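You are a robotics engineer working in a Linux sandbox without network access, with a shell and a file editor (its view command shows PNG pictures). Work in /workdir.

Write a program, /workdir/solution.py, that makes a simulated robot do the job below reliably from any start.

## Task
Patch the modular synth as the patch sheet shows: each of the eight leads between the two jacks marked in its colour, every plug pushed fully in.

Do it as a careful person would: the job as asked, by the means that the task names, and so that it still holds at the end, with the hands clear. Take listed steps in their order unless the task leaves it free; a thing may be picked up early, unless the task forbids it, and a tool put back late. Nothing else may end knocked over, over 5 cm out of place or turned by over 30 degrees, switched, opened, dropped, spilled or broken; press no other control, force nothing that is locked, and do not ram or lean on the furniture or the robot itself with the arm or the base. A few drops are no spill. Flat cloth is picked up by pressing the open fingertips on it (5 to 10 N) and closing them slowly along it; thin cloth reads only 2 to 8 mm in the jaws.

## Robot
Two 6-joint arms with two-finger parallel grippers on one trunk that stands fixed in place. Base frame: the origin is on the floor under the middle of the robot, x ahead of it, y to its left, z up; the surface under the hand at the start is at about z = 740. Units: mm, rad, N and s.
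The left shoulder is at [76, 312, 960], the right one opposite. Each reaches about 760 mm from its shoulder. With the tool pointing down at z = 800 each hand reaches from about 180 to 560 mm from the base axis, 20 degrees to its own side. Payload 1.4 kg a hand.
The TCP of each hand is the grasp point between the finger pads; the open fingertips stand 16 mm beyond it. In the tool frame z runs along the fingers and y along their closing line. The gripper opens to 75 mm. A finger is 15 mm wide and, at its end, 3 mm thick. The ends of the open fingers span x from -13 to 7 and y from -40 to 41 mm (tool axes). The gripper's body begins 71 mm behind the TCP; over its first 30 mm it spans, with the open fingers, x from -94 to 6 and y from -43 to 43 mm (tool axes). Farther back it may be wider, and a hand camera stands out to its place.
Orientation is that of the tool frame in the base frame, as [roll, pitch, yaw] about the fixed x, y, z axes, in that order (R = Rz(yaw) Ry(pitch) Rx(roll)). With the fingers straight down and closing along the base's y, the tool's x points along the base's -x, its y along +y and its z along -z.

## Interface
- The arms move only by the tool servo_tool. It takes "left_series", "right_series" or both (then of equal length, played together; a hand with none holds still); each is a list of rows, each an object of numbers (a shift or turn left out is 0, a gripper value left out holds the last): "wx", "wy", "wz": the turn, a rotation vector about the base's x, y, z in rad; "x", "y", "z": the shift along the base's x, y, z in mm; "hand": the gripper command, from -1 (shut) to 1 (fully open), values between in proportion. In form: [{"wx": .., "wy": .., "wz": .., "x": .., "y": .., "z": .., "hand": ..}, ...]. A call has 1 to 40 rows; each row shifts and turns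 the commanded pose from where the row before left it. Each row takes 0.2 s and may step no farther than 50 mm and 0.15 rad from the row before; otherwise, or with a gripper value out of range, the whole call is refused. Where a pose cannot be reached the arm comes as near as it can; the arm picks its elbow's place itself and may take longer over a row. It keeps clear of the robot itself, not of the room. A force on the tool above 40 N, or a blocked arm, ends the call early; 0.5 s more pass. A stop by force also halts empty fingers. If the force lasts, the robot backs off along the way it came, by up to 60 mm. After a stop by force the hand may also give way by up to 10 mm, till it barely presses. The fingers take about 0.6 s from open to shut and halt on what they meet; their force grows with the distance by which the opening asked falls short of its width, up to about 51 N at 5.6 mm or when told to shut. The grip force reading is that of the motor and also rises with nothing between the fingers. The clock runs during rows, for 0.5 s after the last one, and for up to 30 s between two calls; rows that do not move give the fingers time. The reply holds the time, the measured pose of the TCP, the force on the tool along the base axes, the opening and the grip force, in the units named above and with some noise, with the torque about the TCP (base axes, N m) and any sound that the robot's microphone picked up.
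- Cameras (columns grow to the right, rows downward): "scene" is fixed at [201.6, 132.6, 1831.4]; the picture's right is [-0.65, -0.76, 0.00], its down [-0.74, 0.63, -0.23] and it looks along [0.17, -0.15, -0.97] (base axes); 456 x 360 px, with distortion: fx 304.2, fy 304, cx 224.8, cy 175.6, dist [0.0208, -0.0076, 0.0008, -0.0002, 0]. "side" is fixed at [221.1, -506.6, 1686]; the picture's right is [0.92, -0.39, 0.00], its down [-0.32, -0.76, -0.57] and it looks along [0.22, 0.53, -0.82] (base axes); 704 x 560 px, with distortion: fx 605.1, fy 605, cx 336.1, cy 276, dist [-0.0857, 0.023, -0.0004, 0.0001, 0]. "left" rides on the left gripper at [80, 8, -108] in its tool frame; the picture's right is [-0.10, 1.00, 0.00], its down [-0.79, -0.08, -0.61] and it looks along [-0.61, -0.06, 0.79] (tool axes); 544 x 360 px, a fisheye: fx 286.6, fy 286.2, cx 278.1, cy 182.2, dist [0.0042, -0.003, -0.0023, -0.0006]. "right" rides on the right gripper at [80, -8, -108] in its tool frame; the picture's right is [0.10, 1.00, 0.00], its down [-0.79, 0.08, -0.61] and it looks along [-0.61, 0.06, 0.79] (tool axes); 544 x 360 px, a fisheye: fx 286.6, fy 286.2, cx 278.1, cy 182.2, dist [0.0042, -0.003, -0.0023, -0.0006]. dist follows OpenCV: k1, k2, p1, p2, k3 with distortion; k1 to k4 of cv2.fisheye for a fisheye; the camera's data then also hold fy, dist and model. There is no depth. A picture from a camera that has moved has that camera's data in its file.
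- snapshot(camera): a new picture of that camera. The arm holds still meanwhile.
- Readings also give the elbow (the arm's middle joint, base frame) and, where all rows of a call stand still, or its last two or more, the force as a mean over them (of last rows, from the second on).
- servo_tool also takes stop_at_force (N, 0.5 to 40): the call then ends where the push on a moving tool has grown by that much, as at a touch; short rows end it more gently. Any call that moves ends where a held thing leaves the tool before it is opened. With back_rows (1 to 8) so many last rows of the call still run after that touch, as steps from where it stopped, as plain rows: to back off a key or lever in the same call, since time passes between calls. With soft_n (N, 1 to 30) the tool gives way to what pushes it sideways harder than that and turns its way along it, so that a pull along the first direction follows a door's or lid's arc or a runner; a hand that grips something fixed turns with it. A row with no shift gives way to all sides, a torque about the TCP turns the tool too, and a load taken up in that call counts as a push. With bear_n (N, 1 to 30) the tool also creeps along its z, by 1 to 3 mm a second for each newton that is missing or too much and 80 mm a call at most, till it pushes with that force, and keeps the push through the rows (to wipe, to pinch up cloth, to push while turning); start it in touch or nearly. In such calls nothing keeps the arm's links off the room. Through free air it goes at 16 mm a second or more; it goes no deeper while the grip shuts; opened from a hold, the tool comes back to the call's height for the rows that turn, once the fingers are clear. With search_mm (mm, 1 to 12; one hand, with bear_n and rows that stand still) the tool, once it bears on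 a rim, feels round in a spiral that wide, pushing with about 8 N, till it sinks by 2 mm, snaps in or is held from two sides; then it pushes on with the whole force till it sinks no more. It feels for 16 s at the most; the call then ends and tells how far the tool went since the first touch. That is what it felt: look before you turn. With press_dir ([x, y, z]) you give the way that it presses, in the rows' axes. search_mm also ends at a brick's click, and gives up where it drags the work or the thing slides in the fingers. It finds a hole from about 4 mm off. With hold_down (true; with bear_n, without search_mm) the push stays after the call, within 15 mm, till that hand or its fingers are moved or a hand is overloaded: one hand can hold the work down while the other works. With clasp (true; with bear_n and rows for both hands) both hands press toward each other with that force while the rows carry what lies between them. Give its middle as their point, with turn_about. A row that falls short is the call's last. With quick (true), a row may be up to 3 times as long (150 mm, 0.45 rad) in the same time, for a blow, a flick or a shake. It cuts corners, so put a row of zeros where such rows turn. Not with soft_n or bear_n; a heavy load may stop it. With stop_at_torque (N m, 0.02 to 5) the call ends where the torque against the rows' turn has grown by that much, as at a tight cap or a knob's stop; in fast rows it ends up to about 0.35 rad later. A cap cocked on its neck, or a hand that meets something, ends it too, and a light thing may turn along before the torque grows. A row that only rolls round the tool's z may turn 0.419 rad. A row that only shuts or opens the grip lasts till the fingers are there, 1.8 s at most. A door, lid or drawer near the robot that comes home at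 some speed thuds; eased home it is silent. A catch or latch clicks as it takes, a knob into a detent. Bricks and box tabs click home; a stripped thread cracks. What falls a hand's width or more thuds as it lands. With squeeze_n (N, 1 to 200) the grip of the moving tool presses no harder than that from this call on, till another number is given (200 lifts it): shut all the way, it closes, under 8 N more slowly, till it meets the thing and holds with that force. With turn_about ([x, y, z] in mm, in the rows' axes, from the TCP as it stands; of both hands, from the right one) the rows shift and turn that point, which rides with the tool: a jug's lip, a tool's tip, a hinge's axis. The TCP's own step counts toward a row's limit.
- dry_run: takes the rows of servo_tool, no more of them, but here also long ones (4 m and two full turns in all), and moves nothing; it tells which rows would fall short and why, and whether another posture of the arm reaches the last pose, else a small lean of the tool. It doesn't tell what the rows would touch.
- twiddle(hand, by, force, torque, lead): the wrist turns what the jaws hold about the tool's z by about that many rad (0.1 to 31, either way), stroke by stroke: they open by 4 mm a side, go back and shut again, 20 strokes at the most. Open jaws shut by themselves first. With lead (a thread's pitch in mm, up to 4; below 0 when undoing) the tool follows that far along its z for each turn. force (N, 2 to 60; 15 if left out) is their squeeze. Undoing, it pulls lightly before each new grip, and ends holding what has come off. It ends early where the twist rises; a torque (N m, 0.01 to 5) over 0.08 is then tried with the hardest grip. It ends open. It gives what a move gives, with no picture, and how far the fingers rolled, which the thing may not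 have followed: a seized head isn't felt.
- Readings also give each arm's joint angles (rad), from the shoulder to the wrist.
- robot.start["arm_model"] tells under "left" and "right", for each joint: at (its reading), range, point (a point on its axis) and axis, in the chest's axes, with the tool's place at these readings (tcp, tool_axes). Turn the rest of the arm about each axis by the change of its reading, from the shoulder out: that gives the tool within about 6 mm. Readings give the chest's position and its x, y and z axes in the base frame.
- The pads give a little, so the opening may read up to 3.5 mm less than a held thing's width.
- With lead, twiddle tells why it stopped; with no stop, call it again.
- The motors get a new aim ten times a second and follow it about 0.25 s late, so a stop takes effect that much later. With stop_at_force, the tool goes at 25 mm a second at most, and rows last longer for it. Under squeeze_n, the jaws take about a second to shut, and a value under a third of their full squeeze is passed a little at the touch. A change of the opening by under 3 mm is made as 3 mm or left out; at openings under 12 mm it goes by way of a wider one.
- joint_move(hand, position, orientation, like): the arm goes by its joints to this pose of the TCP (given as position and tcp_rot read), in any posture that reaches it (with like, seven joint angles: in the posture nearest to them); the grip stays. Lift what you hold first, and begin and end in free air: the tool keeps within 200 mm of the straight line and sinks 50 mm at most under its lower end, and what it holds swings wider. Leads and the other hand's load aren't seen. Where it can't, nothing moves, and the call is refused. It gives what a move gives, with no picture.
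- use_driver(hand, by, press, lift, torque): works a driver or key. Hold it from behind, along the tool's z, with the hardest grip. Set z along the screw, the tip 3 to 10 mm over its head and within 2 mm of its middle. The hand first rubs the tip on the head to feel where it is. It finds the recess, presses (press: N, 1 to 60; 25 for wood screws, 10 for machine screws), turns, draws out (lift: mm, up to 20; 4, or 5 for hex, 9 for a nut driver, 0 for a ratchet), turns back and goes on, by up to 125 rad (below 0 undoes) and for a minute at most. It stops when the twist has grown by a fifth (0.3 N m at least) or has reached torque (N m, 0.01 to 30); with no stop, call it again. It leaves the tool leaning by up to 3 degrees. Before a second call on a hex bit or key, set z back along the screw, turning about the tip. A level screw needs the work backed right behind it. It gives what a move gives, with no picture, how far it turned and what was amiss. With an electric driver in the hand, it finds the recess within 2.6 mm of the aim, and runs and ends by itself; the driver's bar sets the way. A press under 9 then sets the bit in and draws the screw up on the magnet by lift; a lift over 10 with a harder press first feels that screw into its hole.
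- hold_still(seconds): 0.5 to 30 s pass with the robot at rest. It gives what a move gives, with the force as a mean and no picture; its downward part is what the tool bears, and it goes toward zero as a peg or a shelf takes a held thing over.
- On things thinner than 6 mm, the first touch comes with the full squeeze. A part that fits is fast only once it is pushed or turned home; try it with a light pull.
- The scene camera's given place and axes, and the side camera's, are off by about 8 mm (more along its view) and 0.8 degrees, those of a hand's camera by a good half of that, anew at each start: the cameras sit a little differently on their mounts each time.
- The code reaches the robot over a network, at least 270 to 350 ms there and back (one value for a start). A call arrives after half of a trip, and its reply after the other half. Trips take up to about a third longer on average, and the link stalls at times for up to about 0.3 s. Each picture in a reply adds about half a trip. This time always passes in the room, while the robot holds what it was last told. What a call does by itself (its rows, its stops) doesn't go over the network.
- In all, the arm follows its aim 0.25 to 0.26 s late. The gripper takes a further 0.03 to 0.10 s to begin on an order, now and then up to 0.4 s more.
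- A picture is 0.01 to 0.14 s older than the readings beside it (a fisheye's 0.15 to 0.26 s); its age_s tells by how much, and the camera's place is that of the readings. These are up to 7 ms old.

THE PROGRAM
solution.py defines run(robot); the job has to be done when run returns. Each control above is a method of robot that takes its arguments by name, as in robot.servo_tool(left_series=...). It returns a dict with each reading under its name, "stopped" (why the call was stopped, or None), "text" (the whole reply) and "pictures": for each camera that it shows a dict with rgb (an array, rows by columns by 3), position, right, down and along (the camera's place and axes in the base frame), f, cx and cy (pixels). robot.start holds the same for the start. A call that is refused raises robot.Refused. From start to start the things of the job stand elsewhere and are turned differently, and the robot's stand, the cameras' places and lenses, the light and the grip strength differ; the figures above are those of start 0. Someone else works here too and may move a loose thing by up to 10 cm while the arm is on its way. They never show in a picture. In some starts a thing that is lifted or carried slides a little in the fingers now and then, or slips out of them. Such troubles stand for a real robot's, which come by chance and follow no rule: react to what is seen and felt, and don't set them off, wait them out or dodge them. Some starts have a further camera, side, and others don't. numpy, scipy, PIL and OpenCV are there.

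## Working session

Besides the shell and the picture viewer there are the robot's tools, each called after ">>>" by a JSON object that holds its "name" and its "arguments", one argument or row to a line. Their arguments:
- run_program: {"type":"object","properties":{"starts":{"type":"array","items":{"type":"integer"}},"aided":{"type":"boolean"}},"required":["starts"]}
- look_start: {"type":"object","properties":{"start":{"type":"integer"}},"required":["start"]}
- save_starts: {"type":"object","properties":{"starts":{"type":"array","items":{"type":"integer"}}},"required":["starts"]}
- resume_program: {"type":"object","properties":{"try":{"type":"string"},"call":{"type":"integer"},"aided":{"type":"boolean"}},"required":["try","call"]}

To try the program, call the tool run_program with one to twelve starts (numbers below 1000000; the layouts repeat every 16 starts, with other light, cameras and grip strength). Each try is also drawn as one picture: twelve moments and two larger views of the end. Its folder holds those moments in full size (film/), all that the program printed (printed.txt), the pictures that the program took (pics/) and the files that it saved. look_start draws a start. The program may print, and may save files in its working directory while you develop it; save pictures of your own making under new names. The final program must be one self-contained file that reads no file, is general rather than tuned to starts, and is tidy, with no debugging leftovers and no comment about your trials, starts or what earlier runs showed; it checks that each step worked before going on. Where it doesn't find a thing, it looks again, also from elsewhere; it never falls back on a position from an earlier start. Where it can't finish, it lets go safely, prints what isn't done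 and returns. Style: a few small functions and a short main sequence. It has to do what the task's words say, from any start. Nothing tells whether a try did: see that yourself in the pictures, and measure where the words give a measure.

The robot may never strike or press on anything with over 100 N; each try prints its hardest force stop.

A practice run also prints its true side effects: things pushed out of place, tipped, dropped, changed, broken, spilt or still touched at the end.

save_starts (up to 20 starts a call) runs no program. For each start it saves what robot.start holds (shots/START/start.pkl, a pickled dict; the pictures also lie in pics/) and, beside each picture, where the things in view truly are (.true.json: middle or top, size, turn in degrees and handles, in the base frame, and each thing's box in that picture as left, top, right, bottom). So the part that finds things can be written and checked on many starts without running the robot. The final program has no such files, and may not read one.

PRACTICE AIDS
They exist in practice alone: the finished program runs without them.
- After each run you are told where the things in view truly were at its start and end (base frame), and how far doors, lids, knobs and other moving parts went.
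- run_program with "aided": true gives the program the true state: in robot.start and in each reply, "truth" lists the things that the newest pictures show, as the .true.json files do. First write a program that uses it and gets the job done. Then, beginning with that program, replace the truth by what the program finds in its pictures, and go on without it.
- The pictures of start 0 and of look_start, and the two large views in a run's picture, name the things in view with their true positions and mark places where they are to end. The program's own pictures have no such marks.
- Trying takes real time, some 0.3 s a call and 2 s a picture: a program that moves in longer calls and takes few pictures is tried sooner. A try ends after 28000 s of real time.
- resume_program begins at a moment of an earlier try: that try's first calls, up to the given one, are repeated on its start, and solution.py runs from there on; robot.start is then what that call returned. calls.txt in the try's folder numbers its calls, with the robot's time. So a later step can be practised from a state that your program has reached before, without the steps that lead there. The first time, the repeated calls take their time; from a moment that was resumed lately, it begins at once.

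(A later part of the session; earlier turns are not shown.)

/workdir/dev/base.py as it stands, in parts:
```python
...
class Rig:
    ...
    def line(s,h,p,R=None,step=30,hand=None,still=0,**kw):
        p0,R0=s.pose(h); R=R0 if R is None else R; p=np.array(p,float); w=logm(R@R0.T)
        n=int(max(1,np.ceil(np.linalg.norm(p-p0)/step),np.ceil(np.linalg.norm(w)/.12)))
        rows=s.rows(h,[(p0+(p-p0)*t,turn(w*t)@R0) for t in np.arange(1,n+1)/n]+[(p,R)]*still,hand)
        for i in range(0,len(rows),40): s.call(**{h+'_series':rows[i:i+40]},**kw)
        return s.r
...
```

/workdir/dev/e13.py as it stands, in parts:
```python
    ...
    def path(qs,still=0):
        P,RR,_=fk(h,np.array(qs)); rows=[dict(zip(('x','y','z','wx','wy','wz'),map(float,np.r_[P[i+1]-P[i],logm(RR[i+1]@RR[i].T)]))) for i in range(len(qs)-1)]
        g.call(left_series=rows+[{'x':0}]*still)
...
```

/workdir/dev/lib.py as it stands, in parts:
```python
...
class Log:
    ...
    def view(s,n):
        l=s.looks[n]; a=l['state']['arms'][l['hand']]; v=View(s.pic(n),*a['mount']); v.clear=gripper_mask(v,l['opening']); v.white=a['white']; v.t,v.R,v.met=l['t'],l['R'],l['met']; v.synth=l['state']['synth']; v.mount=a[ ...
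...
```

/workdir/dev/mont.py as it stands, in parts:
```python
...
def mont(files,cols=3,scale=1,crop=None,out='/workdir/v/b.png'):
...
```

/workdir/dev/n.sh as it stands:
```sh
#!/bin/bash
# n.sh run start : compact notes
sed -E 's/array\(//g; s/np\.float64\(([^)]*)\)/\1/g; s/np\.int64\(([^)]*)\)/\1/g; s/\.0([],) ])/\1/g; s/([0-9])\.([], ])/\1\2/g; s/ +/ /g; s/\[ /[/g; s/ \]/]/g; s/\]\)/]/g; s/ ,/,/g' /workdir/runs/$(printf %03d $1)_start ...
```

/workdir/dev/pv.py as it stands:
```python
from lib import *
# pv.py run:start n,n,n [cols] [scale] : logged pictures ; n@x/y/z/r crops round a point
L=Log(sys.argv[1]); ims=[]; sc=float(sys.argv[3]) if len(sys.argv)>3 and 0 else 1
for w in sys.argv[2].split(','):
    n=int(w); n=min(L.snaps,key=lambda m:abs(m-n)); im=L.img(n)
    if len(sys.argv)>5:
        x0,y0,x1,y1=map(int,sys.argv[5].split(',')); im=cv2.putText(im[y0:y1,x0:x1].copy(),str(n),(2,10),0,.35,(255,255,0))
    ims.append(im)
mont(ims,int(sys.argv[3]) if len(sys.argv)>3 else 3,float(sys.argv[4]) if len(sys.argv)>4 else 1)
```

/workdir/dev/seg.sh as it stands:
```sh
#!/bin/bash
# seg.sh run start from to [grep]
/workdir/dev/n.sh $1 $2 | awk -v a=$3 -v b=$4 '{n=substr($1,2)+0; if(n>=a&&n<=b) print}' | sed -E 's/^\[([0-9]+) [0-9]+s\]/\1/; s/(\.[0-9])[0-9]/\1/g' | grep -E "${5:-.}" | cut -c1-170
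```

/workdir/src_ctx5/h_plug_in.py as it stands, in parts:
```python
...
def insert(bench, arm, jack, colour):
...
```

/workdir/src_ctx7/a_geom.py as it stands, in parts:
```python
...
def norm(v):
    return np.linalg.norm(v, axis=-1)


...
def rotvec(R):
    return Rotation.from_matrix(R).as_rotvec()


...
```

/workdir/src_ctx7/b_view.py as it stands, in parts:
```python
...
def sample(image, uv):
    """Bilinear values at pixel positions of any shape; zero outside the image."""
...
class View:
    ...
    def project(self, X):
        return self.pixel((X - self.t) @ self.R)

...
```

View /workdir/v/b.png

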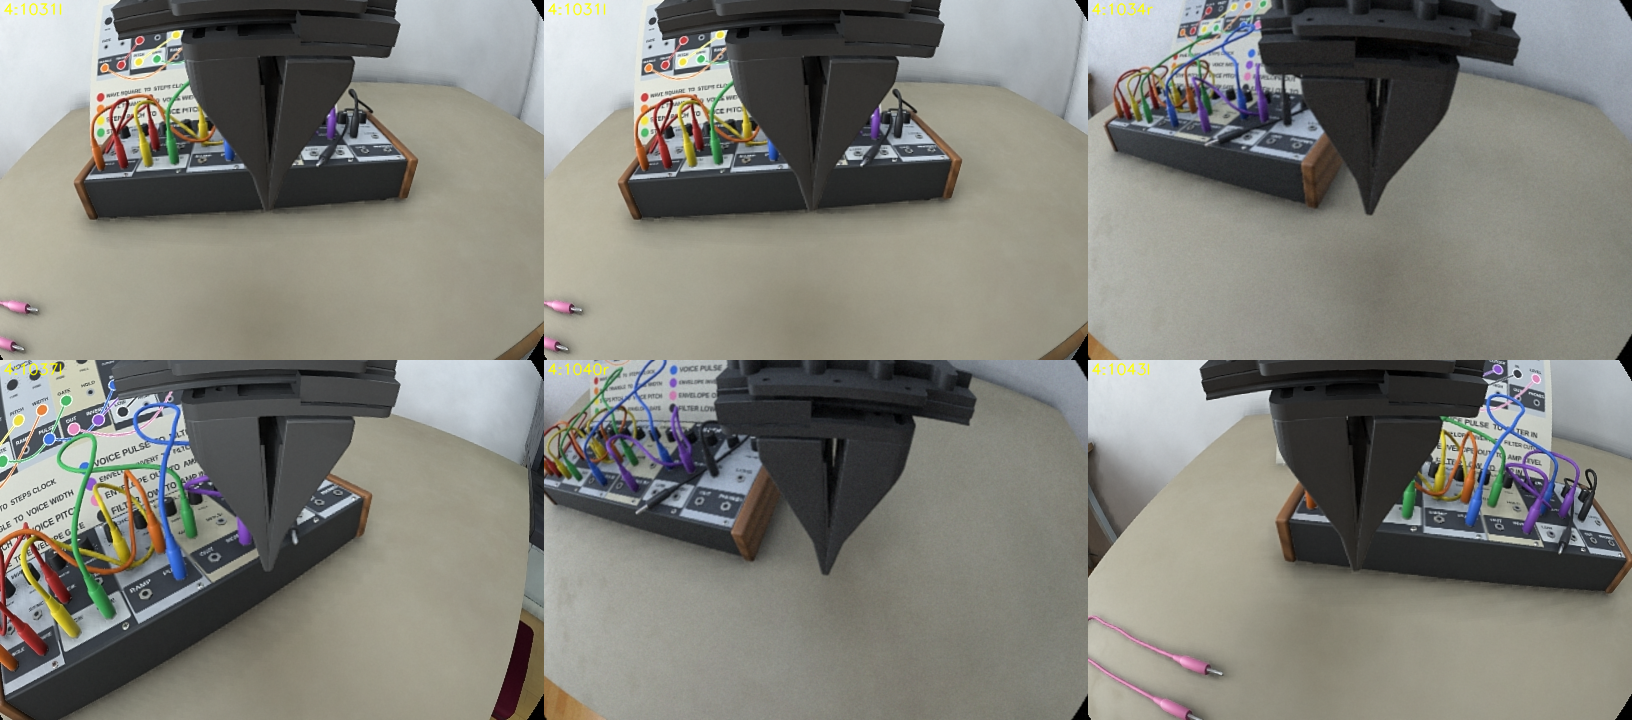

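```bash
cd /workdir && dev/seg.sh 24 4 936 1030 'found|met|SETB|take|plan|held|side|opening|lay|reloc|upright' | cut -c1-200; python - <<'E'
import sys; sys.path.insert(0,'dev')
from lib import *
L=Log('24:4'); print([(n,L.calls[n]['kw']['camera'][0]) for n in L.snaps if 936<n<1030])
E
```

```text
938 found black [([545, -208, 744], 63, 0, 0.6), ([509, -189, 744], 63, 0, 0.6)] []
938 relocate black right
940 met 0
950 opening 8.2 tip [-25.3 0 14.7] slant -90.0 cost 2.1 way [0 -0 -1] short 0.1 22.0
951 lay [351.9 -66.6 744.5] 127.4 -0 -0.5
965 found black [([360, -64, 744], 88, 0, 0.8), ([489, -251, 744], -13, 0, 0.7)] []
965 take black right (1, 10)
967 met 95
978 opening 8.4 tip [16.4 0 28.8] slant 54.0 cost 1.5 way [0 0 -1] short 2.8 16.0
982 plan (1, 10) right az 28.6 lean 54.0 cost 0.6
995 held 0.1 0.3 0.6 [157, 160, 156] [178, 181, 185, 184] 246.4
995 side 1.5 -1.5 0.5 tilt 1.5 []
995 plan (1, 10) right az 28.6 lean 52.5 cost 0.6
1010 upright 20.0
[(938, 'r'), (940, 'r'), (942, 'r'), (944, 'r'), (949, 'r'), (965, 'r'), (967, 'r'), (969, 'r'), (971, 'r'), (977, 'r'), (985, 'l'), (987, 'r'), (988, 'l'), (990, 'r'), (991, 'l'), (993, 'r'), (994, 'l'), (997, 'r'), (999, 'r'), (1002, 'r'), (1004, 'r'), (1006, 'r'), (1013, 'r'), (1015, 'r'), (1018, 'r'), (1020, 'r'), (1022, 'r')]
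```

```bash
cd /workdir && python dev/pv.py 24:4 965,985,988,994,993,1013 3 1 2>&1 | tail -3
```

```text
(no output)
```

View /workdir/v/b.png

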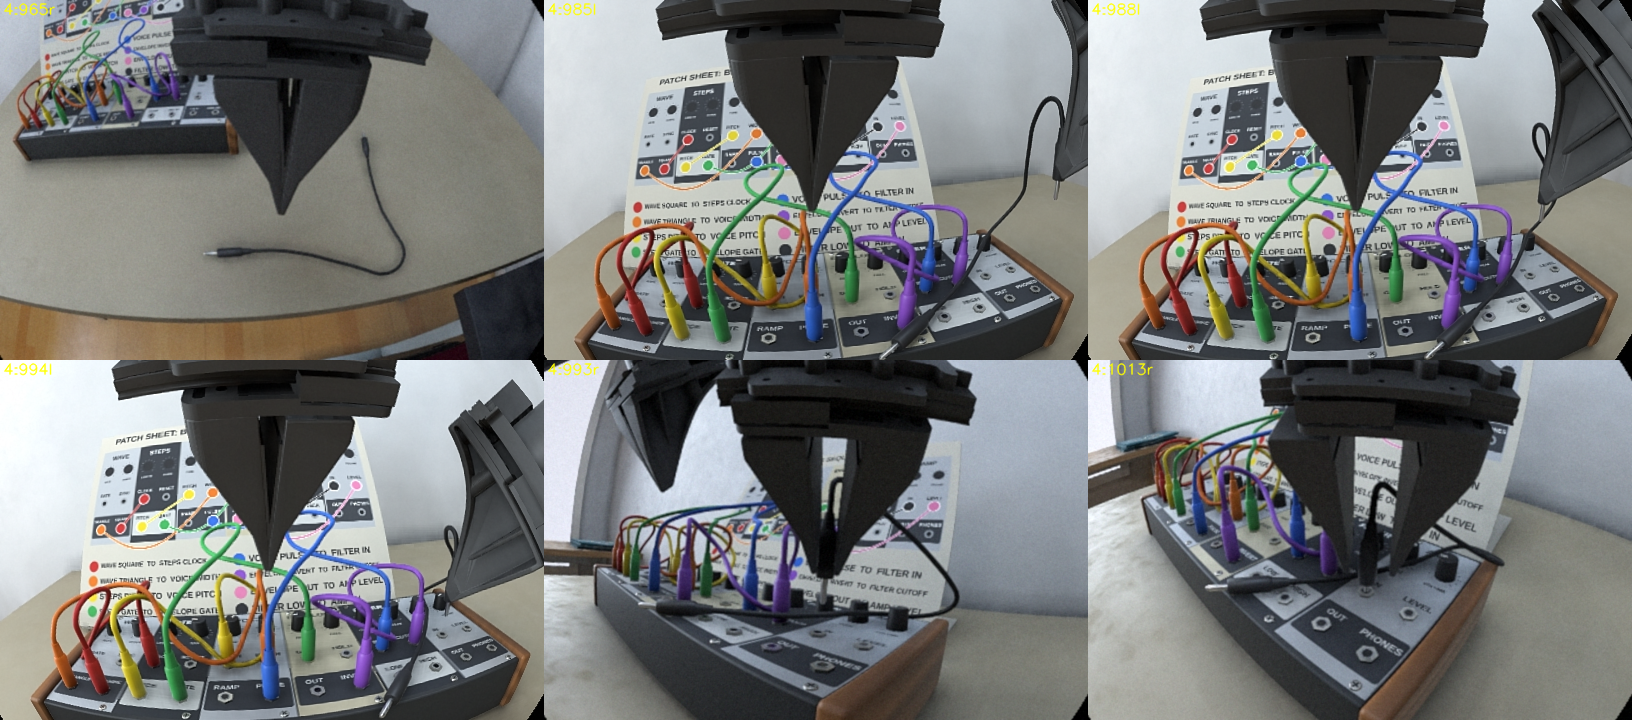

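```bash
cd /workdir && dev/seg.sh 24 7 705 894 'found|SETB|take|plan|side|opening|lay|reloc' | cut -c1-200; echo; dev/seg.sh 24 10 1350 1510 'found|SETB|take|plan|side|opening|lay|reloc' | cut -c1-200; python - <<'E'
import sys; sys.path.insert(0,'dev')
from lib import *
for r in ('24:7','24:10','24:4','24:1'):
    L=Log(r); s=L.looks[max(n for n in L.looks if n<300)]['state']['synth']; print(r,s[0],np.degrees(rotvec(s[1])[2]))
E
```

```text
713 found blue [([410, -114, 748], -111, 14, 0.7)] [([508, -86, 803], 1), ([415, -120, 747], 77)]
713 relocate blue right
725 opening 8.4 tip [22.2 0 14.7] slant 89.9 cost 0.4 way [0.2 0.1 -0.9] short 2.7 22.0
726 lay [390.6 -83.2 757.4] -179.6 42.9 0.1
743 found blue [([390, -98, 756], -150, 36, 0.8)] [([507, -86, 803], 1), ([396, -101, 754], 54)]
743 take blue left (0, 5)
756 opening 8.6 tip [23.2 0 21.7] slant 60.8 cost 1.5 way [0.6 -0.0 -0.7] short -3.7 28.0
758 plan (0, 5) left az -34.6 lean 58.8 cost 1.9
771 side -3.2 3 0.2 tilt 5 [([507, -86, 803], 0), ([469, -3, 833], 0)]
771 SETBACK next_step ['blue'] the plug cannot be brought to the jack as it is held
772 lay [390.4 -83.1 757.4] -179.6 42.9 0.8
787 found blue [([397, -78, 749], 131, 13, 0.8)] [([507, -86, 803], 0), ([403, -78, 747], 77)]
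787 relocate blue left
801 opening 8.4 tip [21.8 0 15] slant 89.4 cost 0.1 way [0.2 -0.0 -0.9] short 0.4 22.0
802 lay [390.4 -82.8 757.4] -179.5 42.9 0.4
817 found blue [([402, -69, 757], 145, 32, 0.7)] [([507, -86, 803], 0), ([408, -72, 754], 55)]
817 take blue right (0, 5)
829 opening 0 tip [19.4 0 25.3] slant 60.3 cost 4.8 way [0.6 0.0 -0.7] short 1.0 16.0
829 SETBACK next_step ['blue'] the plug was missed
840 found blue [([402, -56, 754], 133, 23, 0.7)] [([507, -86, 803], 0), ([409, -58, 751], 63)]
840 relocate blue left
853 opening 8.4 tip [22.3 0 6.6] slant 93.7 cost 0.2 way [0.3 -0.2 -0.9] short -3.5 22.0
854 lay [390.4 -82.7 757.4] -179.5 42.9 1.0
869 found blue [([398, -73, 755], 146, 27, 0.7)] [([507, -86, 803], 0), ([404, -75, 753], 59)]
869 relocate blue right
881 opening 8.4 tip [22.8 0 5.9] slant 93.7 cost 0.2 way [0.3 -0.2 -0.8] short -4.2 22.0
882 lay [390.4 -82.7 757.4] -179.5 42.9 0.7
894 found purple [([410, -278, 744], 80, 0, 0.8), ([449, -284, 744], 80, 0, 0.8)] []
894 take purple right (1, 9)

1358 found pink [([454, -197, 747], -101, 12, 0.9)] []
1358 relocate pink right
1369 opening 8.5 tip [20.3 0 5.7] slant 120.7 cost 3.2 way [0.2 0.1 -0.9] short 0.6 22.0
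1370 SETBACK next_step ['pink'] there is no place to lay the plug
1371 SETBACK lay_down ['pink'] there is no place to lay the plug
1380 found pink [([446, -172, 751], -107, 19, 0.9)] []
1380 relocate pink right
1391 opening 8.5 tip [23.5 0 3.5] slant 111.7 cost 0.8 way [0.3 0.2 -0.9] short 0.2 22.0
1392 lay [415.6 -201.9 751.9] -162.6 22.9 2.5
1405 found pink [([416, -196, 750], -127, 17, 0.9)] []
1405 relocate pink right
1417 opening 8.6 tip [23.3 0 5.8] slant 94.1 cost 0.2 way [0.1 0.2 -0.9] short -4.2 22.0
1418 lay [415.9 -166.8 757.4] 179.6 42.9 0.8
1432 found pink [([412, -164, 752], -145, 25, 0.9)] []
1432 relocate pink left
1445 opening 8.6 tip [23.3 0 8.6] slant 93.8 cost 0.2 way [0.5 -0.0 -0.8] short -1.5 22.0
1446 lay [415.9 -166.8 757.4] 179.6 42.9 1.0
1460 found pink [([411, -160, 752], -146, 26, 0.9)] []
1460 relocate pink right
1472 opening 0 tip [22.2 0 5.1] slant 93.8 cost 0.2 way [0.3 0.2 -0.9] short -4.9 22.0
1472 SETBACK next_step ['pink'] the plug was missed
1479 found pink [([411, -159, 750], -135, 19, 0.9)] []
1479 relocate pink right
1491 opening 8.5 tip [22.8 0 6.6] slant 93.8 cost 0.2 way [0.2 0.2 -0.9] short -3.5 22.0
1492 lay [415.9 -166.8 757.4] 179.6 42.9 0.6
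1504 found orange [] [([334, -270, 5], 90), ([216, -253, 5], 90)]
24:7 [510.18 -14.12 792.5 ] 0.3829364805752309
24:10 [536.47 -14.93 792.5 ] -0.21928890817346638
24:4 [576.06  85.64 792.5 ] -6.3048802747351145
24:1 [531.53 -42.46 792.5 ] -5.628937426395774
```

```bash
cd /workdir && python dev/pv.py 24:7 711,713,741,743,785,787,815,817,838 3 1 2>&1 | tail -3
```

```text
(no output)
```

View /workdir/v/b.png

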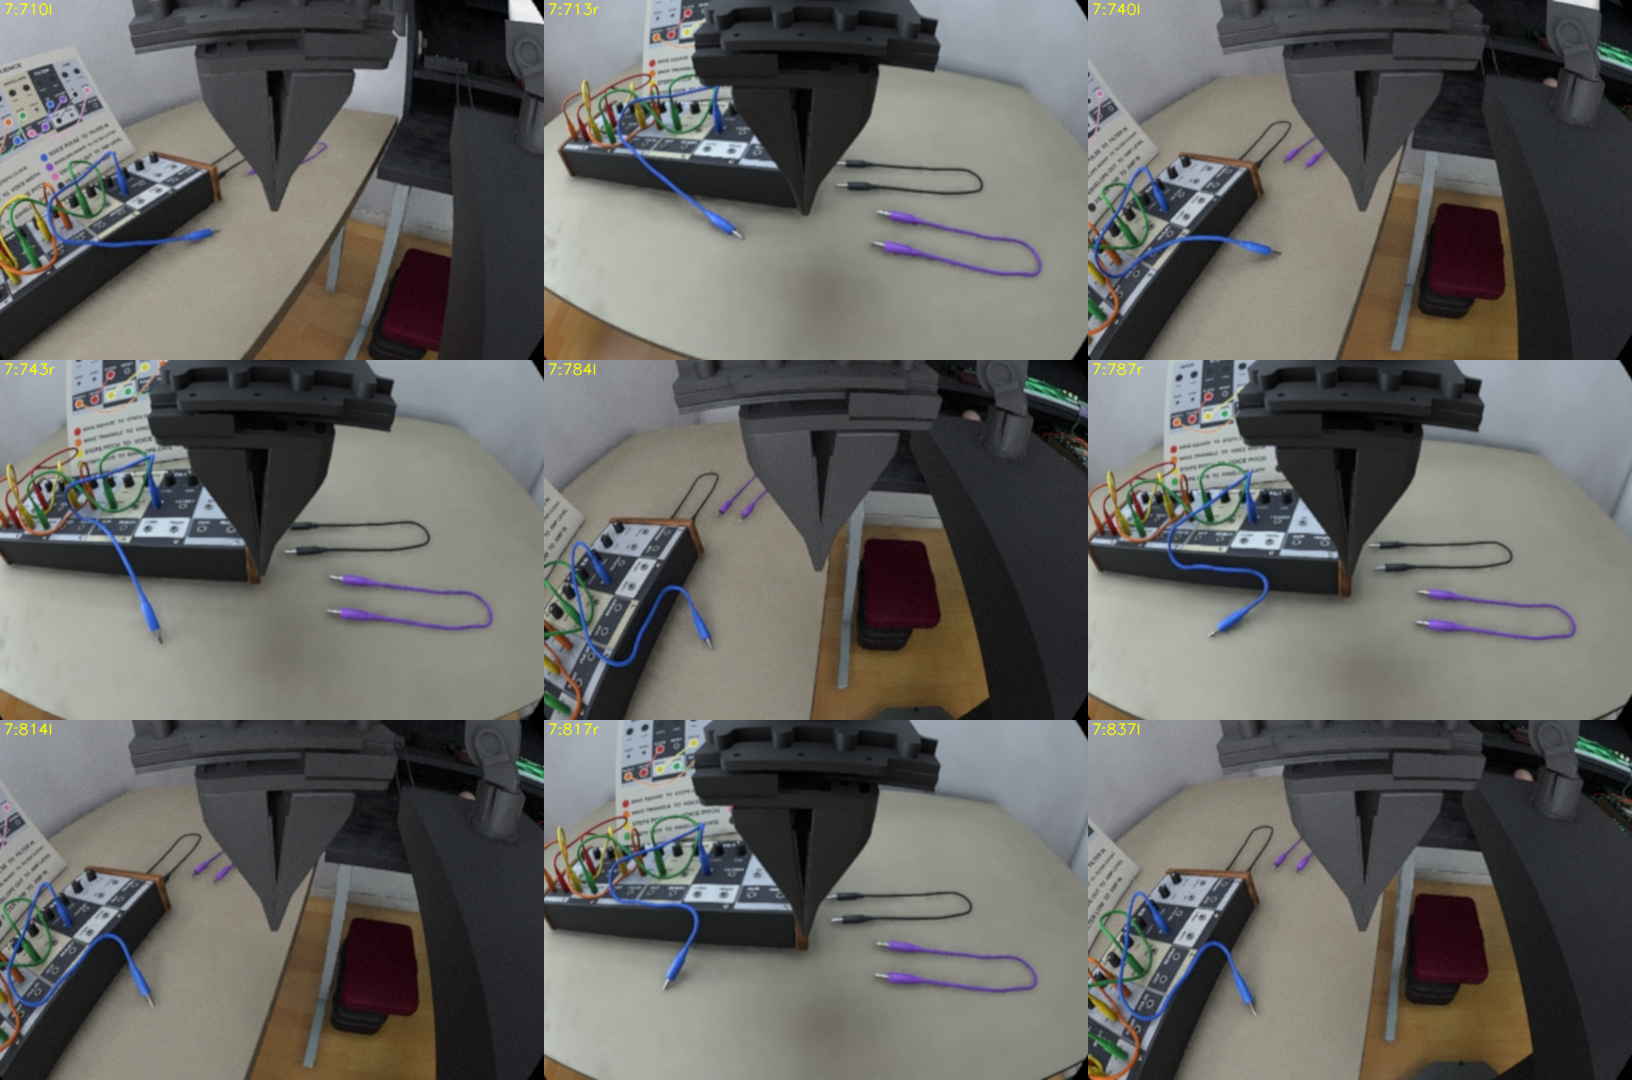

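```bash
cd /workdir && dev/seg.sh 24 1 384 625 | grep -v -E "down|closer" | cut -c1-150 | head -90
```

```text
385 met 150 []
388 met 147 [0.7]
388 found orange [([411, -48, 756], -156, 38, 0.7)] [([529, -45, 803], 2), ([415, -62, 755], 51)]
388 take orange left (0, 0)
391 met 76
401 opening 8.5 tip [22.7 0 20.9] slant 60.9 cost 1.5 way [0.6 -0.0 -0.7] short -4.0 28.0
403 plan (0, 0) left az -20.6 lean 58.9 cost 1.6
416 held -1.8 0.5 0.4 [206, 208, 190] [154, 152, 153, 154] 238.7
416 side 0.5 -3 0.7 tilt 1 [([528, -46, 803], 1), ([513, 92, 834], 1)]
416 plan (0, 0) left az -20.6 lean 55.9 cost 0.9
418 hover [2.9 0.2 7.2]
420 hover [-0.5 1.0 1.5]
422 hover [-0.7 1.1 0.5]
424 hover [-0.8 1.1 0.5]
427 push 172 [-0.1 0.3 -0.4] cmd [0 0 -4.5] felt [2 -1.2 2.2] [([513, 95, 816], 4)]
429 push 172 [0.0 0.2 -0.5] cmd [0 0 -9] felt [4.2 -2 5.4] [([513, 95, 816], 3)]
431 push 171 [0.0 0.2 -0.5] cmd [0 0 -13.5] felt [4.7 -3.1 8.2] [([513, 95, 816], 3)]
433 push 169 [-0.1 0.4 -0.4] cmd [0 0 -18] felt [6 -2.4 12.9] [([513, 95, 816], 4)]
439 hover [-4.4 -0.3 0.3]
441 hover [-4.2 1.3 0.4]
443 hover [-0.4 1.3 1.1]
445 hover [1.0 0.6 1.0]
448 push 175 [3.4 -1.0 0.1] cmd [0 0 -4.5] felt [0.7 -0.1 4.7] []
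450 push 170 [0.9 0.3 -2.8] cmd [0 0 -9] felt [4.2 -0.8 5.1] [([514, 95, 813], 4)]
452 push 146 [3.3 -0.4 -6.9] cmd [1.2 -0.2 -13.5] felt [4.6 -1.9 6.6] [([514, 95, 810], 3)]
456 upright 20.0
459 regrip [2.1 -2.1 4.9]
461 regrip [0.0 1 0.2]
464 push 194 [-0.4 0.3 -7.1] cmd [0 0 -4.5] felt [3.1 -0.1 6.8] [([514, 95, 809], 2)]
466 push 195 [-0.5 0.4 -7.2] cmd [0.9 -0.0 -9] felt [-3.1 0.6 7.1] [([514, 95, 809], 2)]
468 push 190 [-0.4 0.3 -8.0] cmd [0 0.1 -13.5] felt [1.5 -1.6 13.2] [([514, 95, 808], 2)]
470 push 193 [-0.6 0.4 -8.5] cmd [0.4 -0.3 -18] felt [-0.4 -1.1 17.5] [([514, 95, 808], 3)]
472 push 189 [-0.6 0.3 -9.6] cmd [0.3 -0.6 -22.5] felt [-1.8 1.5 20.9] [([514, 95, 807], 2)]
474 push 189 [-0.8 0.4 -11.9] cmd [-0.2 -0.2 -27] felt [-1.7 -0.1 22.6] [([514, 95, 805], 2)]
475 STOP stopped in row 3 (left hand): the force on the tool passed its limit at 40 N (the readings are from after the stop); the commanded pose is no
475 heard snap
475 SETBACK next_step ['orange'] a move was stopped
478 calibrate [-0.6 0.6 0] 0.0 [-2.2 -0.3 1.2 4.4 0.3 0.1 2.6 -0.6 0.2 -0.7 0.2 -2.8] [19, 17]
483 upright 20.0
486 regrip [0.2 0 1.3]
489 push 195 [2.3 -0.5 -4.8] cmd [0 0 -4.5] felt [1.7 -0.9 7.2] [([513, 95, 803], 1)]
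491 push 201 [2.2 -0.6 -4.8] cmd [0.5 -0.2 -9] felt [-0.3 0 10.7] [([513, 95, 803], 1)]
493 push 197 [2.2 -0.5 -4.8] cmd [0.4 -0.2 -13.5] felt [-2.5 1 13.6] [([513, 95, 803], 1)]
495 push 200 [2.2 -0.6 -4.8] cmd [-0.3 0.0 -18] felt [-0.6 -0.7 19.2] [([513, 95, 803], 1)]
497 push 196 [2.2 -0.5 -4.9] cmd [-0.5 -0.1 -22.5] felt [0.8 1.1 21.2] [([513, 95, 803], 1)]
499 push 200 [2.2 -0.6 -4.9] cmd [-0.2 0.1 -27] felt [0.3 -0.8 24.9] [([513, 95, 803], 1)]
501 push 198 [2.1 -0.5 -4.9] cmd [-0.1 -0.0 -31.5] felt [2.3 -0.7 26.2] [([513, 95, 803], 1)]
507 regrip [-4.4 -1.4 -5.2]
509 regrip [-3.6 1.0 -3.8]
511 regrip [-0.0 0.4 0.6]
514 push 196 [0.2 0.1 -4.1] cmd [0 0 -4.5] felt [-0.7 0.3 4.7] [([513, 95, 803], 0)]
516 push 197 [0.1 0.1 -4.1] cmd [-0.2 0.0 -9] felt [1.3 -1.9 9] [([513, 95, 803], 0)]
518 push 198 [0.1 0.1 -4.0] cmd [0.1 -0.4 -13.5] felt [0.3 0.5 10.2] [([513, 95, 803], 0)]
520 push 199 [0.1 0.1 -4.0] cmd [0.2 -0.3 -18] felt [-0.4 0.5 15.1] [([513, 95, 803], 0)]
522 push 196 [0.3 0.1 -4.2] cmd [0.1 -0.1 -22.5] felt [-1.4 0.7 20.3] [([513, 95, 803], 0)]
524 push 198 [0.1 0.1 -4.1] cmd [-0.2 0.0 -27] felt [0 -0.8 22.5] [([513, 95, 803], 0)]
526 push 198 [0.1 0.1 -4.1] cmd [-0.2 -0.2 -31.5] felt [1.8 0 27] [([513, 95, 803], 0)]
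528 push 198 [0.1 0.1 -4.1] cmd [0.2 -0.2 -36] felt [0.6 -0.8 24.7] [([513, 95, 803], 0)]
530 push 196 [0.1 0.1 -4.1] cmd [0.4 -0.4 -40.5] felt [2.7 -1.4 33.3] [([513, 95, 803], 0)]
536 regrip [-5.6 2.7 -8.0]
538 regrip [-1.2 1.2 -4.3]
540 regrip [-0.5 0.5 -0.6]
543 push 192 [-0.5 0.3 -4.8] cmd [0 0 -4.5] felt [-1 -0.1 0.8] [([513, 95, 803], 0)]
545 push 196 [-0.5 0.4 -4.7] cmd [-0.3 -0.0 -9] felt [-0.7 0.2 5.7] [([513, 95, 803], 0)]
547 push 192 [-0.4 0.3 -4.9] cmd [-0.5 0.0 -13.5] felt [2.9 -0.9 11.1] [([513, 95, 803], 0)]
549 push 196 [-0.5 0.4 -4.8] cmd [0.3 -0.2 -18] felt [1.6 -0.2 16.8] [([513, 95, 803], 0)]
551 push 194 [-0.5 0.3 -4.8] cmd [0.8 -0.3 -22.5] felt [-0.3 -0.9 20.3] [([513, 95, 803], 0)]
553 push 195 [-0.4 0.4 -4.9] cmd [0.7 -0.5 -27] felt [-0.5 0.6 23.6] [([513, 95, 803], 0)]
555 push 194 [-0.5 0.3 -4.9] cmd [0.6 -0.3 -31.5] felt [-1.7 2.1 25.7] [([513, 95, 803], 0)]
557 push 195 [-0.6 0.4 -4.8] cmd [0.0 0.2 -36] felt [2 -1 26.7] [([513, 95, 803], 0)]
559 push 194 [-0.5 0.4 -4.9] cmd [0.6 -0.0 -40.5] felt [-0.5 -0.2 29.6] [([513, 95, 803], 0)]
561 push 199 [-0.5 0.4 -4.8] cmd [0.5 -0.1 -45] felt [-1.3 0.7 33.3] [([513, 95, 803], 0)]
564 SETBACK next_step ['orange'] the plug did not snap in
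565 lay [405.6 -86.2 760.9] -152.9 60.1 5.0
566 STOP stopped in row 15 (left hand): the force on the tool passed its limit at 49 N (the readings are from after the stop); the commanded pose is n
572 check synth 177 [-35.8 -87.9 4.0]
572 calibrate [-0 0.0 0] -0 [-2.3 -0.3 1.2 4.4 0.4 0.1 2.6 -0.6 0.2 -0.7 0.2 -2.8] [20, 17]
575 met 208 []
578 met 159 []
581 met 159 [0.8]
581 found orange [([403, -2, 806], -58, 86, 0.8)] [([484, -136, 806], 1), ([411, -15, 805], 1)]
581 take orange left (0, 0)
583 met 0
585 SETBACK next_step ['orange'] the plug is no longer there
588 calibrate [0.1 -1.0 0] -0.1 [-2.1 -0.1 0.9 4.5 0.4 0.2 2.4 -0.7 0.3 -0.7 0.2 -2.8] [22, 18]
590 met 218 []
593 met 165 [0.7]
593 found orange [([404, -3, 805], 87, 87, 0.7)] [([484, -136, 806], 1), ([411, -15, 805], 1)]
593 take orange right (0, 0)
595 met 145
```

```bash
cd /workdir && dev/seg.sh 24 10 295 330 | cut -c1-190; dev/seg.sh 24 4 1700 1716 | cut -c1-150
```

```text
295 DONE yellow (0, 2) True
295 calibrate [-0.7 0.4 0] 0.0 [-0.3 -0.8 0.7 -0.9 -1 1.4 0.2 -0.6 0.4 -0.5 1.6 2] [17, 14]
298 found orange [([692, -133, 744], 99, 0, 0.8), ([731, -127, 744], 100, 0, 0.8)] [([687, -128, 745], 90), ([727, -121, 745], 90)]
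300 cord 6 5.1 [721.1 -291.3 756.3] [0.6 -0.0 -0.7] [0.1 0.9 0.0]
302 met 0
304 down 5.1 -0.4 [-5 -0.1 1.6] 0.0
305 down 3.7 -0.3 [-9 -0.4 4.2] -0.0
306 down 3.2 -0.4 [-1.6 0.5 8.4] 0.0
309 cord opening 0 15
309 lay [392.7 -250.4 744.5] -80.3 1.0
314 down 10.7 -0.5 [-2.4 0 0.9] -0.0
315 down 7.1 -0.4 [0.4 0.4 0.6] 0.0
316 down 3.6 -0.3 [-0.1 -0.1 1.6] 0.0
317 down 1.9 -0.1 [-3.3 -2.4 9.3] -0.0
318 down 0.5 -0.6 [-4.6 -2.9 15.7] -0.0
321 calibrate [-0.1 -0.1 0] -0.0 [-0.3 -0.8 0.7 -0.9 -1 1.4 0.2 -0.6 0.5 -0.5 1.6 2] [17, 15]
322 heard thud, thud
323 found orange [] [([334, -270, 5], 90), ([217, -254, 5], 90)]
325 met 133 []
327 met 156 []
329 met 135 []
1701 push 150 [-0.3 0.5 -9.2] cmd [-0.6 0.6 -9] felt [2.6 -1.3 10.4] []
1703 push 146 [-0.4 0.4 -10.2] cmd [0.0 0.2 -13.5] felt [0 0 16.7] []
1704 heard snap
1704 push False [-1.5 0.7 -14.3] cmd [0.0 0.2 -18] felt [-2.9 1.3 17.9] []
1709 DONE pink (0, 6) True
1709 calibrate [-0.0 0.0 0] 0.0 [1.9 -0.5 -0.2 -3.3 -0.6 1.2 -2.8 0.1 0 2.8 -0.5 -0.3] [59, 51]
1710 heard pop
1711 met 119 []
1714 met 0 []
```

```bash
cd /workdir && python dev/pv.py 24:10 298,300,302,309,323,325 3 1 2>&1 | tail -3; sed -n 305,326p runs/024_start10/calls.txt | cut -c1-220
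```

```text
305 519.8 s servo_tool
306 520.9 s servo_tool
307 522.2 s servo_tool
308 524.5 s servo_tool
309 524.8 s snapshot
310 530.6 s servo_tool
311 536.4 s servo_tool
312 539.9 s servo_tool
313 541.9 s servo_tool
314 543.1 s servo_tool
315 544.1 s servo_tool
316 545.2 s servo_tool
317 546.3 s servo_tool
318 547.3 s servo_tool
319 549.9 s servo_tool
320 551.3 s servo_tool
321 553.4 s servo_tool
322 556.6 s servo_tool
323 557.0 s snapshot
324 560.2 s servo_tool
325 560.6 s snapshot
326 564.3 s servo_tool
```

View /workdir/v/b.png

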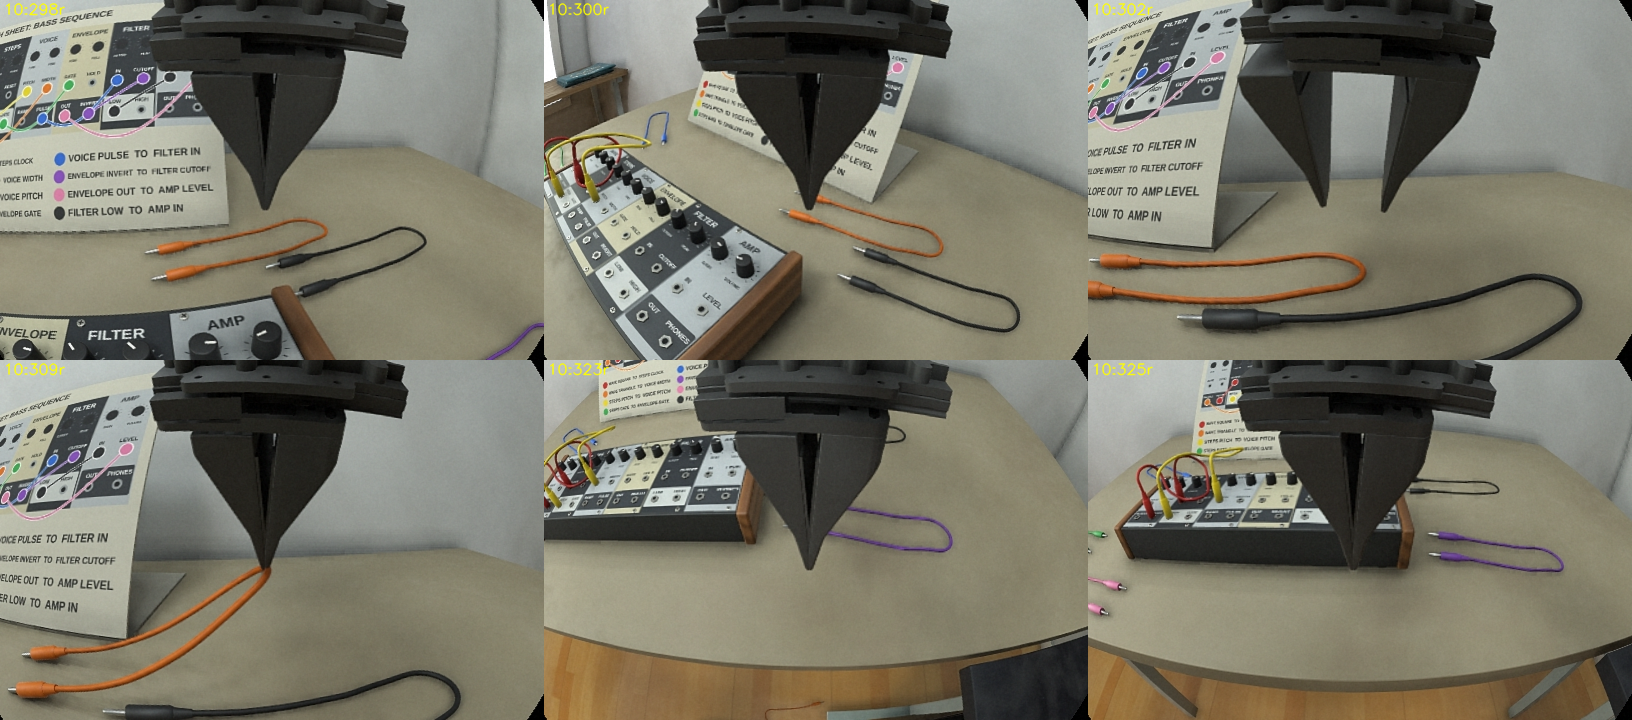

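```bash
cd /workdir && ls runs | tr '\n' ' ' | cut -c1-2500; cat > dev/t63.py <<'E'
from lib import *
ims=[]
for r in sys.argv[1:]:
    L=Log(r); ns=[n for n in L.looks if n<42 and L.looks[n]['caller']=='look_at'][:8]
    x,y=np.meshgrid(np.arange(860,240,-2.),np.arange(600,-600,-2.),indexing='ij'); X=np.stack([x,y,0*x+740],-1)
    best=np.full(x.shape,1e9); out=np.zeros(x.shape+(3,),np.float32)
    for n in ns:
        v=L.view(n); uv=v.project(X); ok=sample(v.clear,uv)>0.99; d=norm(X-v.t)+1e9*~ok
        m=d<best; out[m]=sample(v.rgb,uv)[m]; best=np.minimum(best,d)
    im=out.clip(0,255).astype(np.uint8); s=v.synth
    P=lambda p:(int((600-p[1])/2),int((860-p[0])/2))
    c=[s[0]+s[1]@[a,b,0] for a,b in ((-65,-176),(-65,176),(65,176),(65,-176))]
    cv2.polylines(im,[np.array([P(p) for p in c])],True,(255,0,0),1)
    for xx in range(300,800,100): cv2.line(im,P((xx,600)),P((xx,580)),(255,255,0)); cv2.putText(im,str(xx),P((xx,575)),0,.35,(255,255,0))
    cv2.line(im,P((300,600)),P((300,-600)),(0,255,255)); cv2.line(im,P((350,600)),P((350,-600)),(0,255,255))
    cv2.putText(im,r,(60,14),0,.5,(255,255,0)); ims.append(im)
mont(ims,3,1)
E
python dev/t63.py 24:1 24:4 24:7 24:10 23:5 23:6 23:8 23:12 23:14
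```

```text
002_start1 003_start0 004_start0 005_start0 006_start0 007_start0 008_start0 009_start0 010_start0 011_start0 012_start0 013_start0 014_start0 015_start1 015_start2 015_start3 015_start4 015_start5 015_start6 015_start7 015_start8 016_start1 016_start4 017_start0 017_start1 017_start2 017_start3 017_start4 017_start5 017_start6 017_start8 018_start0 018_start2 018_start3 018_start6 019_start0 020_start0 021_start0 021_start1 021_start2 021_start3 022_start1 022_start2 022_start4 022_start5 022_start6 022_start7 023_start10 023_start12 023_start14 023_start4 023_start5 023_start6 023_start7 023_start8 024_start1 024_start10 024_start4 024_start7 
```

View /workdir/v/b.png

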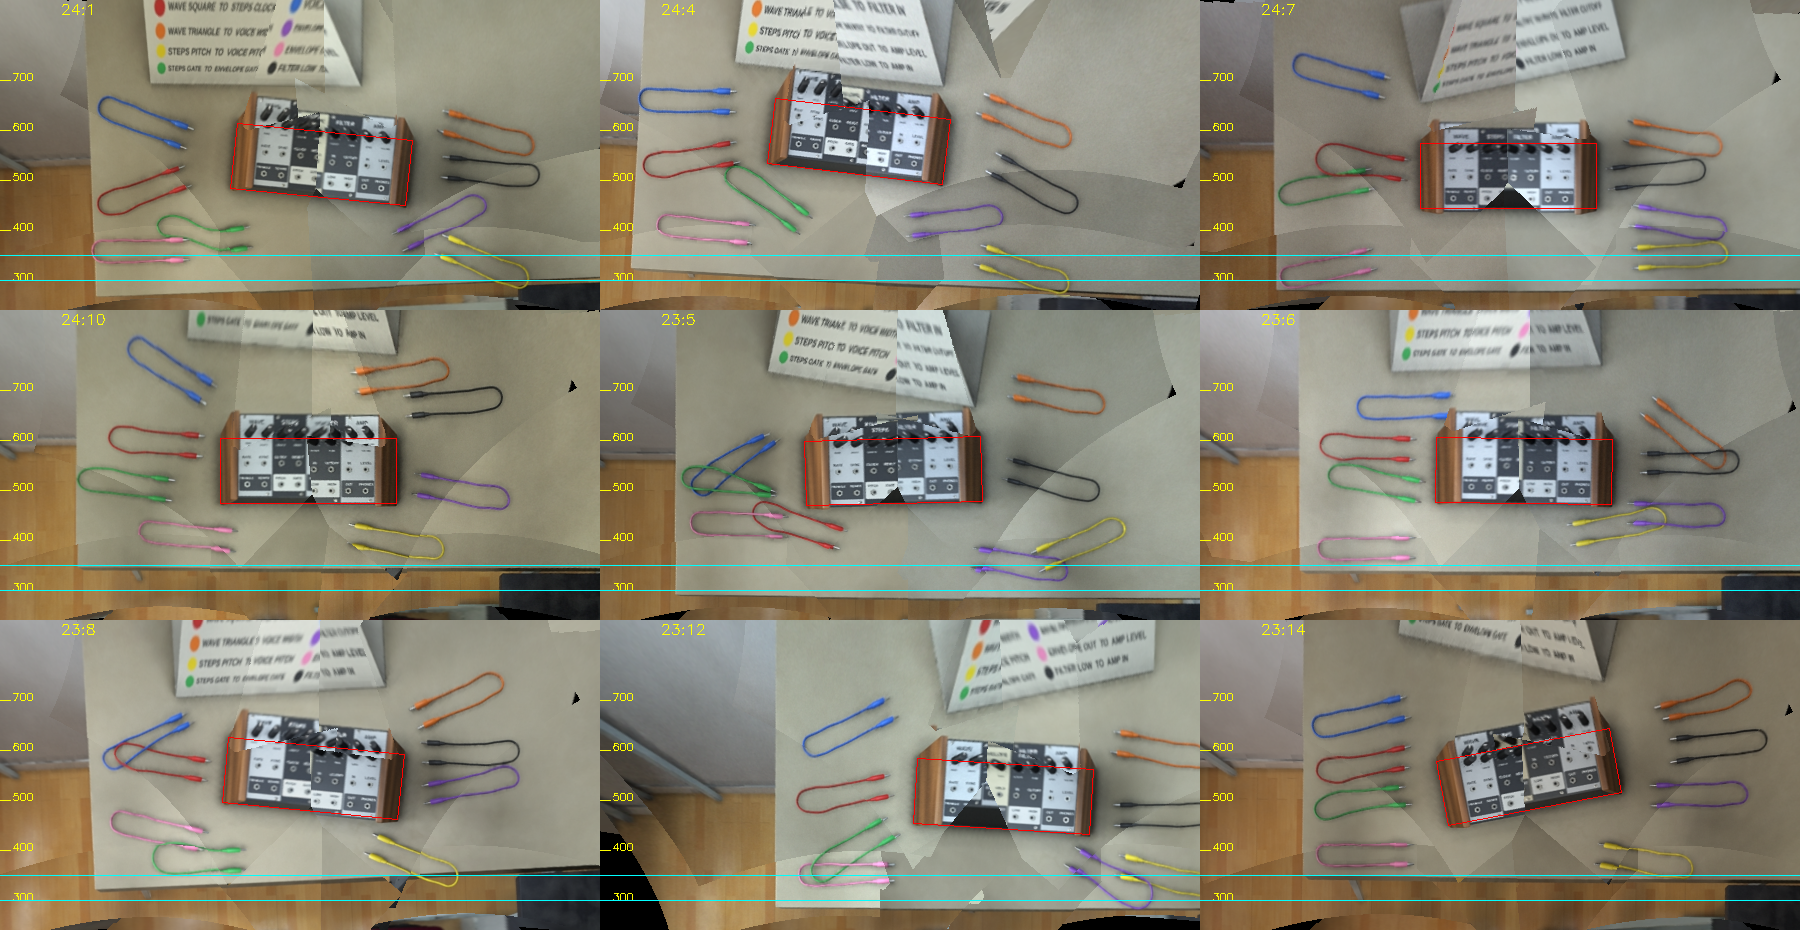

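```bash
cd /workdir && dev/seg.sh 24 7 1092 1220 'found|closer|take' | cut -c1-190; grep -l "did not stay" runs/*/notes.txt; python dev/pv.py 24:7 1094,1097,1100,1102,1104,1106,1121,1123,1125 3 1 2>&1 | tail -3
```

```text
1102 found black [([416, -139, 762], -167, 49, 0.6)] []
1102 take black right (0, 8)
1106 closer [-0.0 0.7 -0.0] 14.8 0.4
1119 found black [([416, -140, 762], -158, 49, 0.7)] []
1119 take black left (0, 8)
1124 closer [-0.9 1.5 -1.2] 11.0 0.4
1126 closer [-0.0 -1.0 -0.1] 2.3 0.4
1140 found black [([415, -140, 762], -157, 51, 0.7)] []
1140 take black left (0, 8)
1145 closer [-1.0 1.0 -1.3] 8.5 0.4
1147 closer [0.8 -1.8 1.4] 4.2 0.4
1159 found black [([416, -140, 762], -155, 50, 0.7)] []
1159 take black left (0, 8)
1164 closer [-0.1 0.3 -0.1] 4.4 0.4
1178 found black [([415, -140, 762], -159, 53, 0.6)] []
1178 take black right (0, 8)
1182 closer [0.3 0.7 0.5] 9.9 0.4
1195 found black [([415, -140, 762], -156, 50, 0.7)] []
1195 take black right (0, 8)
1199 closer [0.0 1.1 0.2] 16.4 0.4
1214 found black [([415, -140, 762], -158, 50, 0.7)] []
1214 take black right (0, 8)
1218 closer [-0.3 1.8 -0.2] 16.6 0.4
runs/019_start0/notes.txt
runs/023_start10/notes.txt
runs/023_start12/notes.txt
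runs/023_start14/notes.txt
runs/023_start4/notes.txt
runs/023_start5/notes.txt
runs/023_start6/notes.txt
runs/023_start7/notes.txt
runs/023_start8/notes.txt
```

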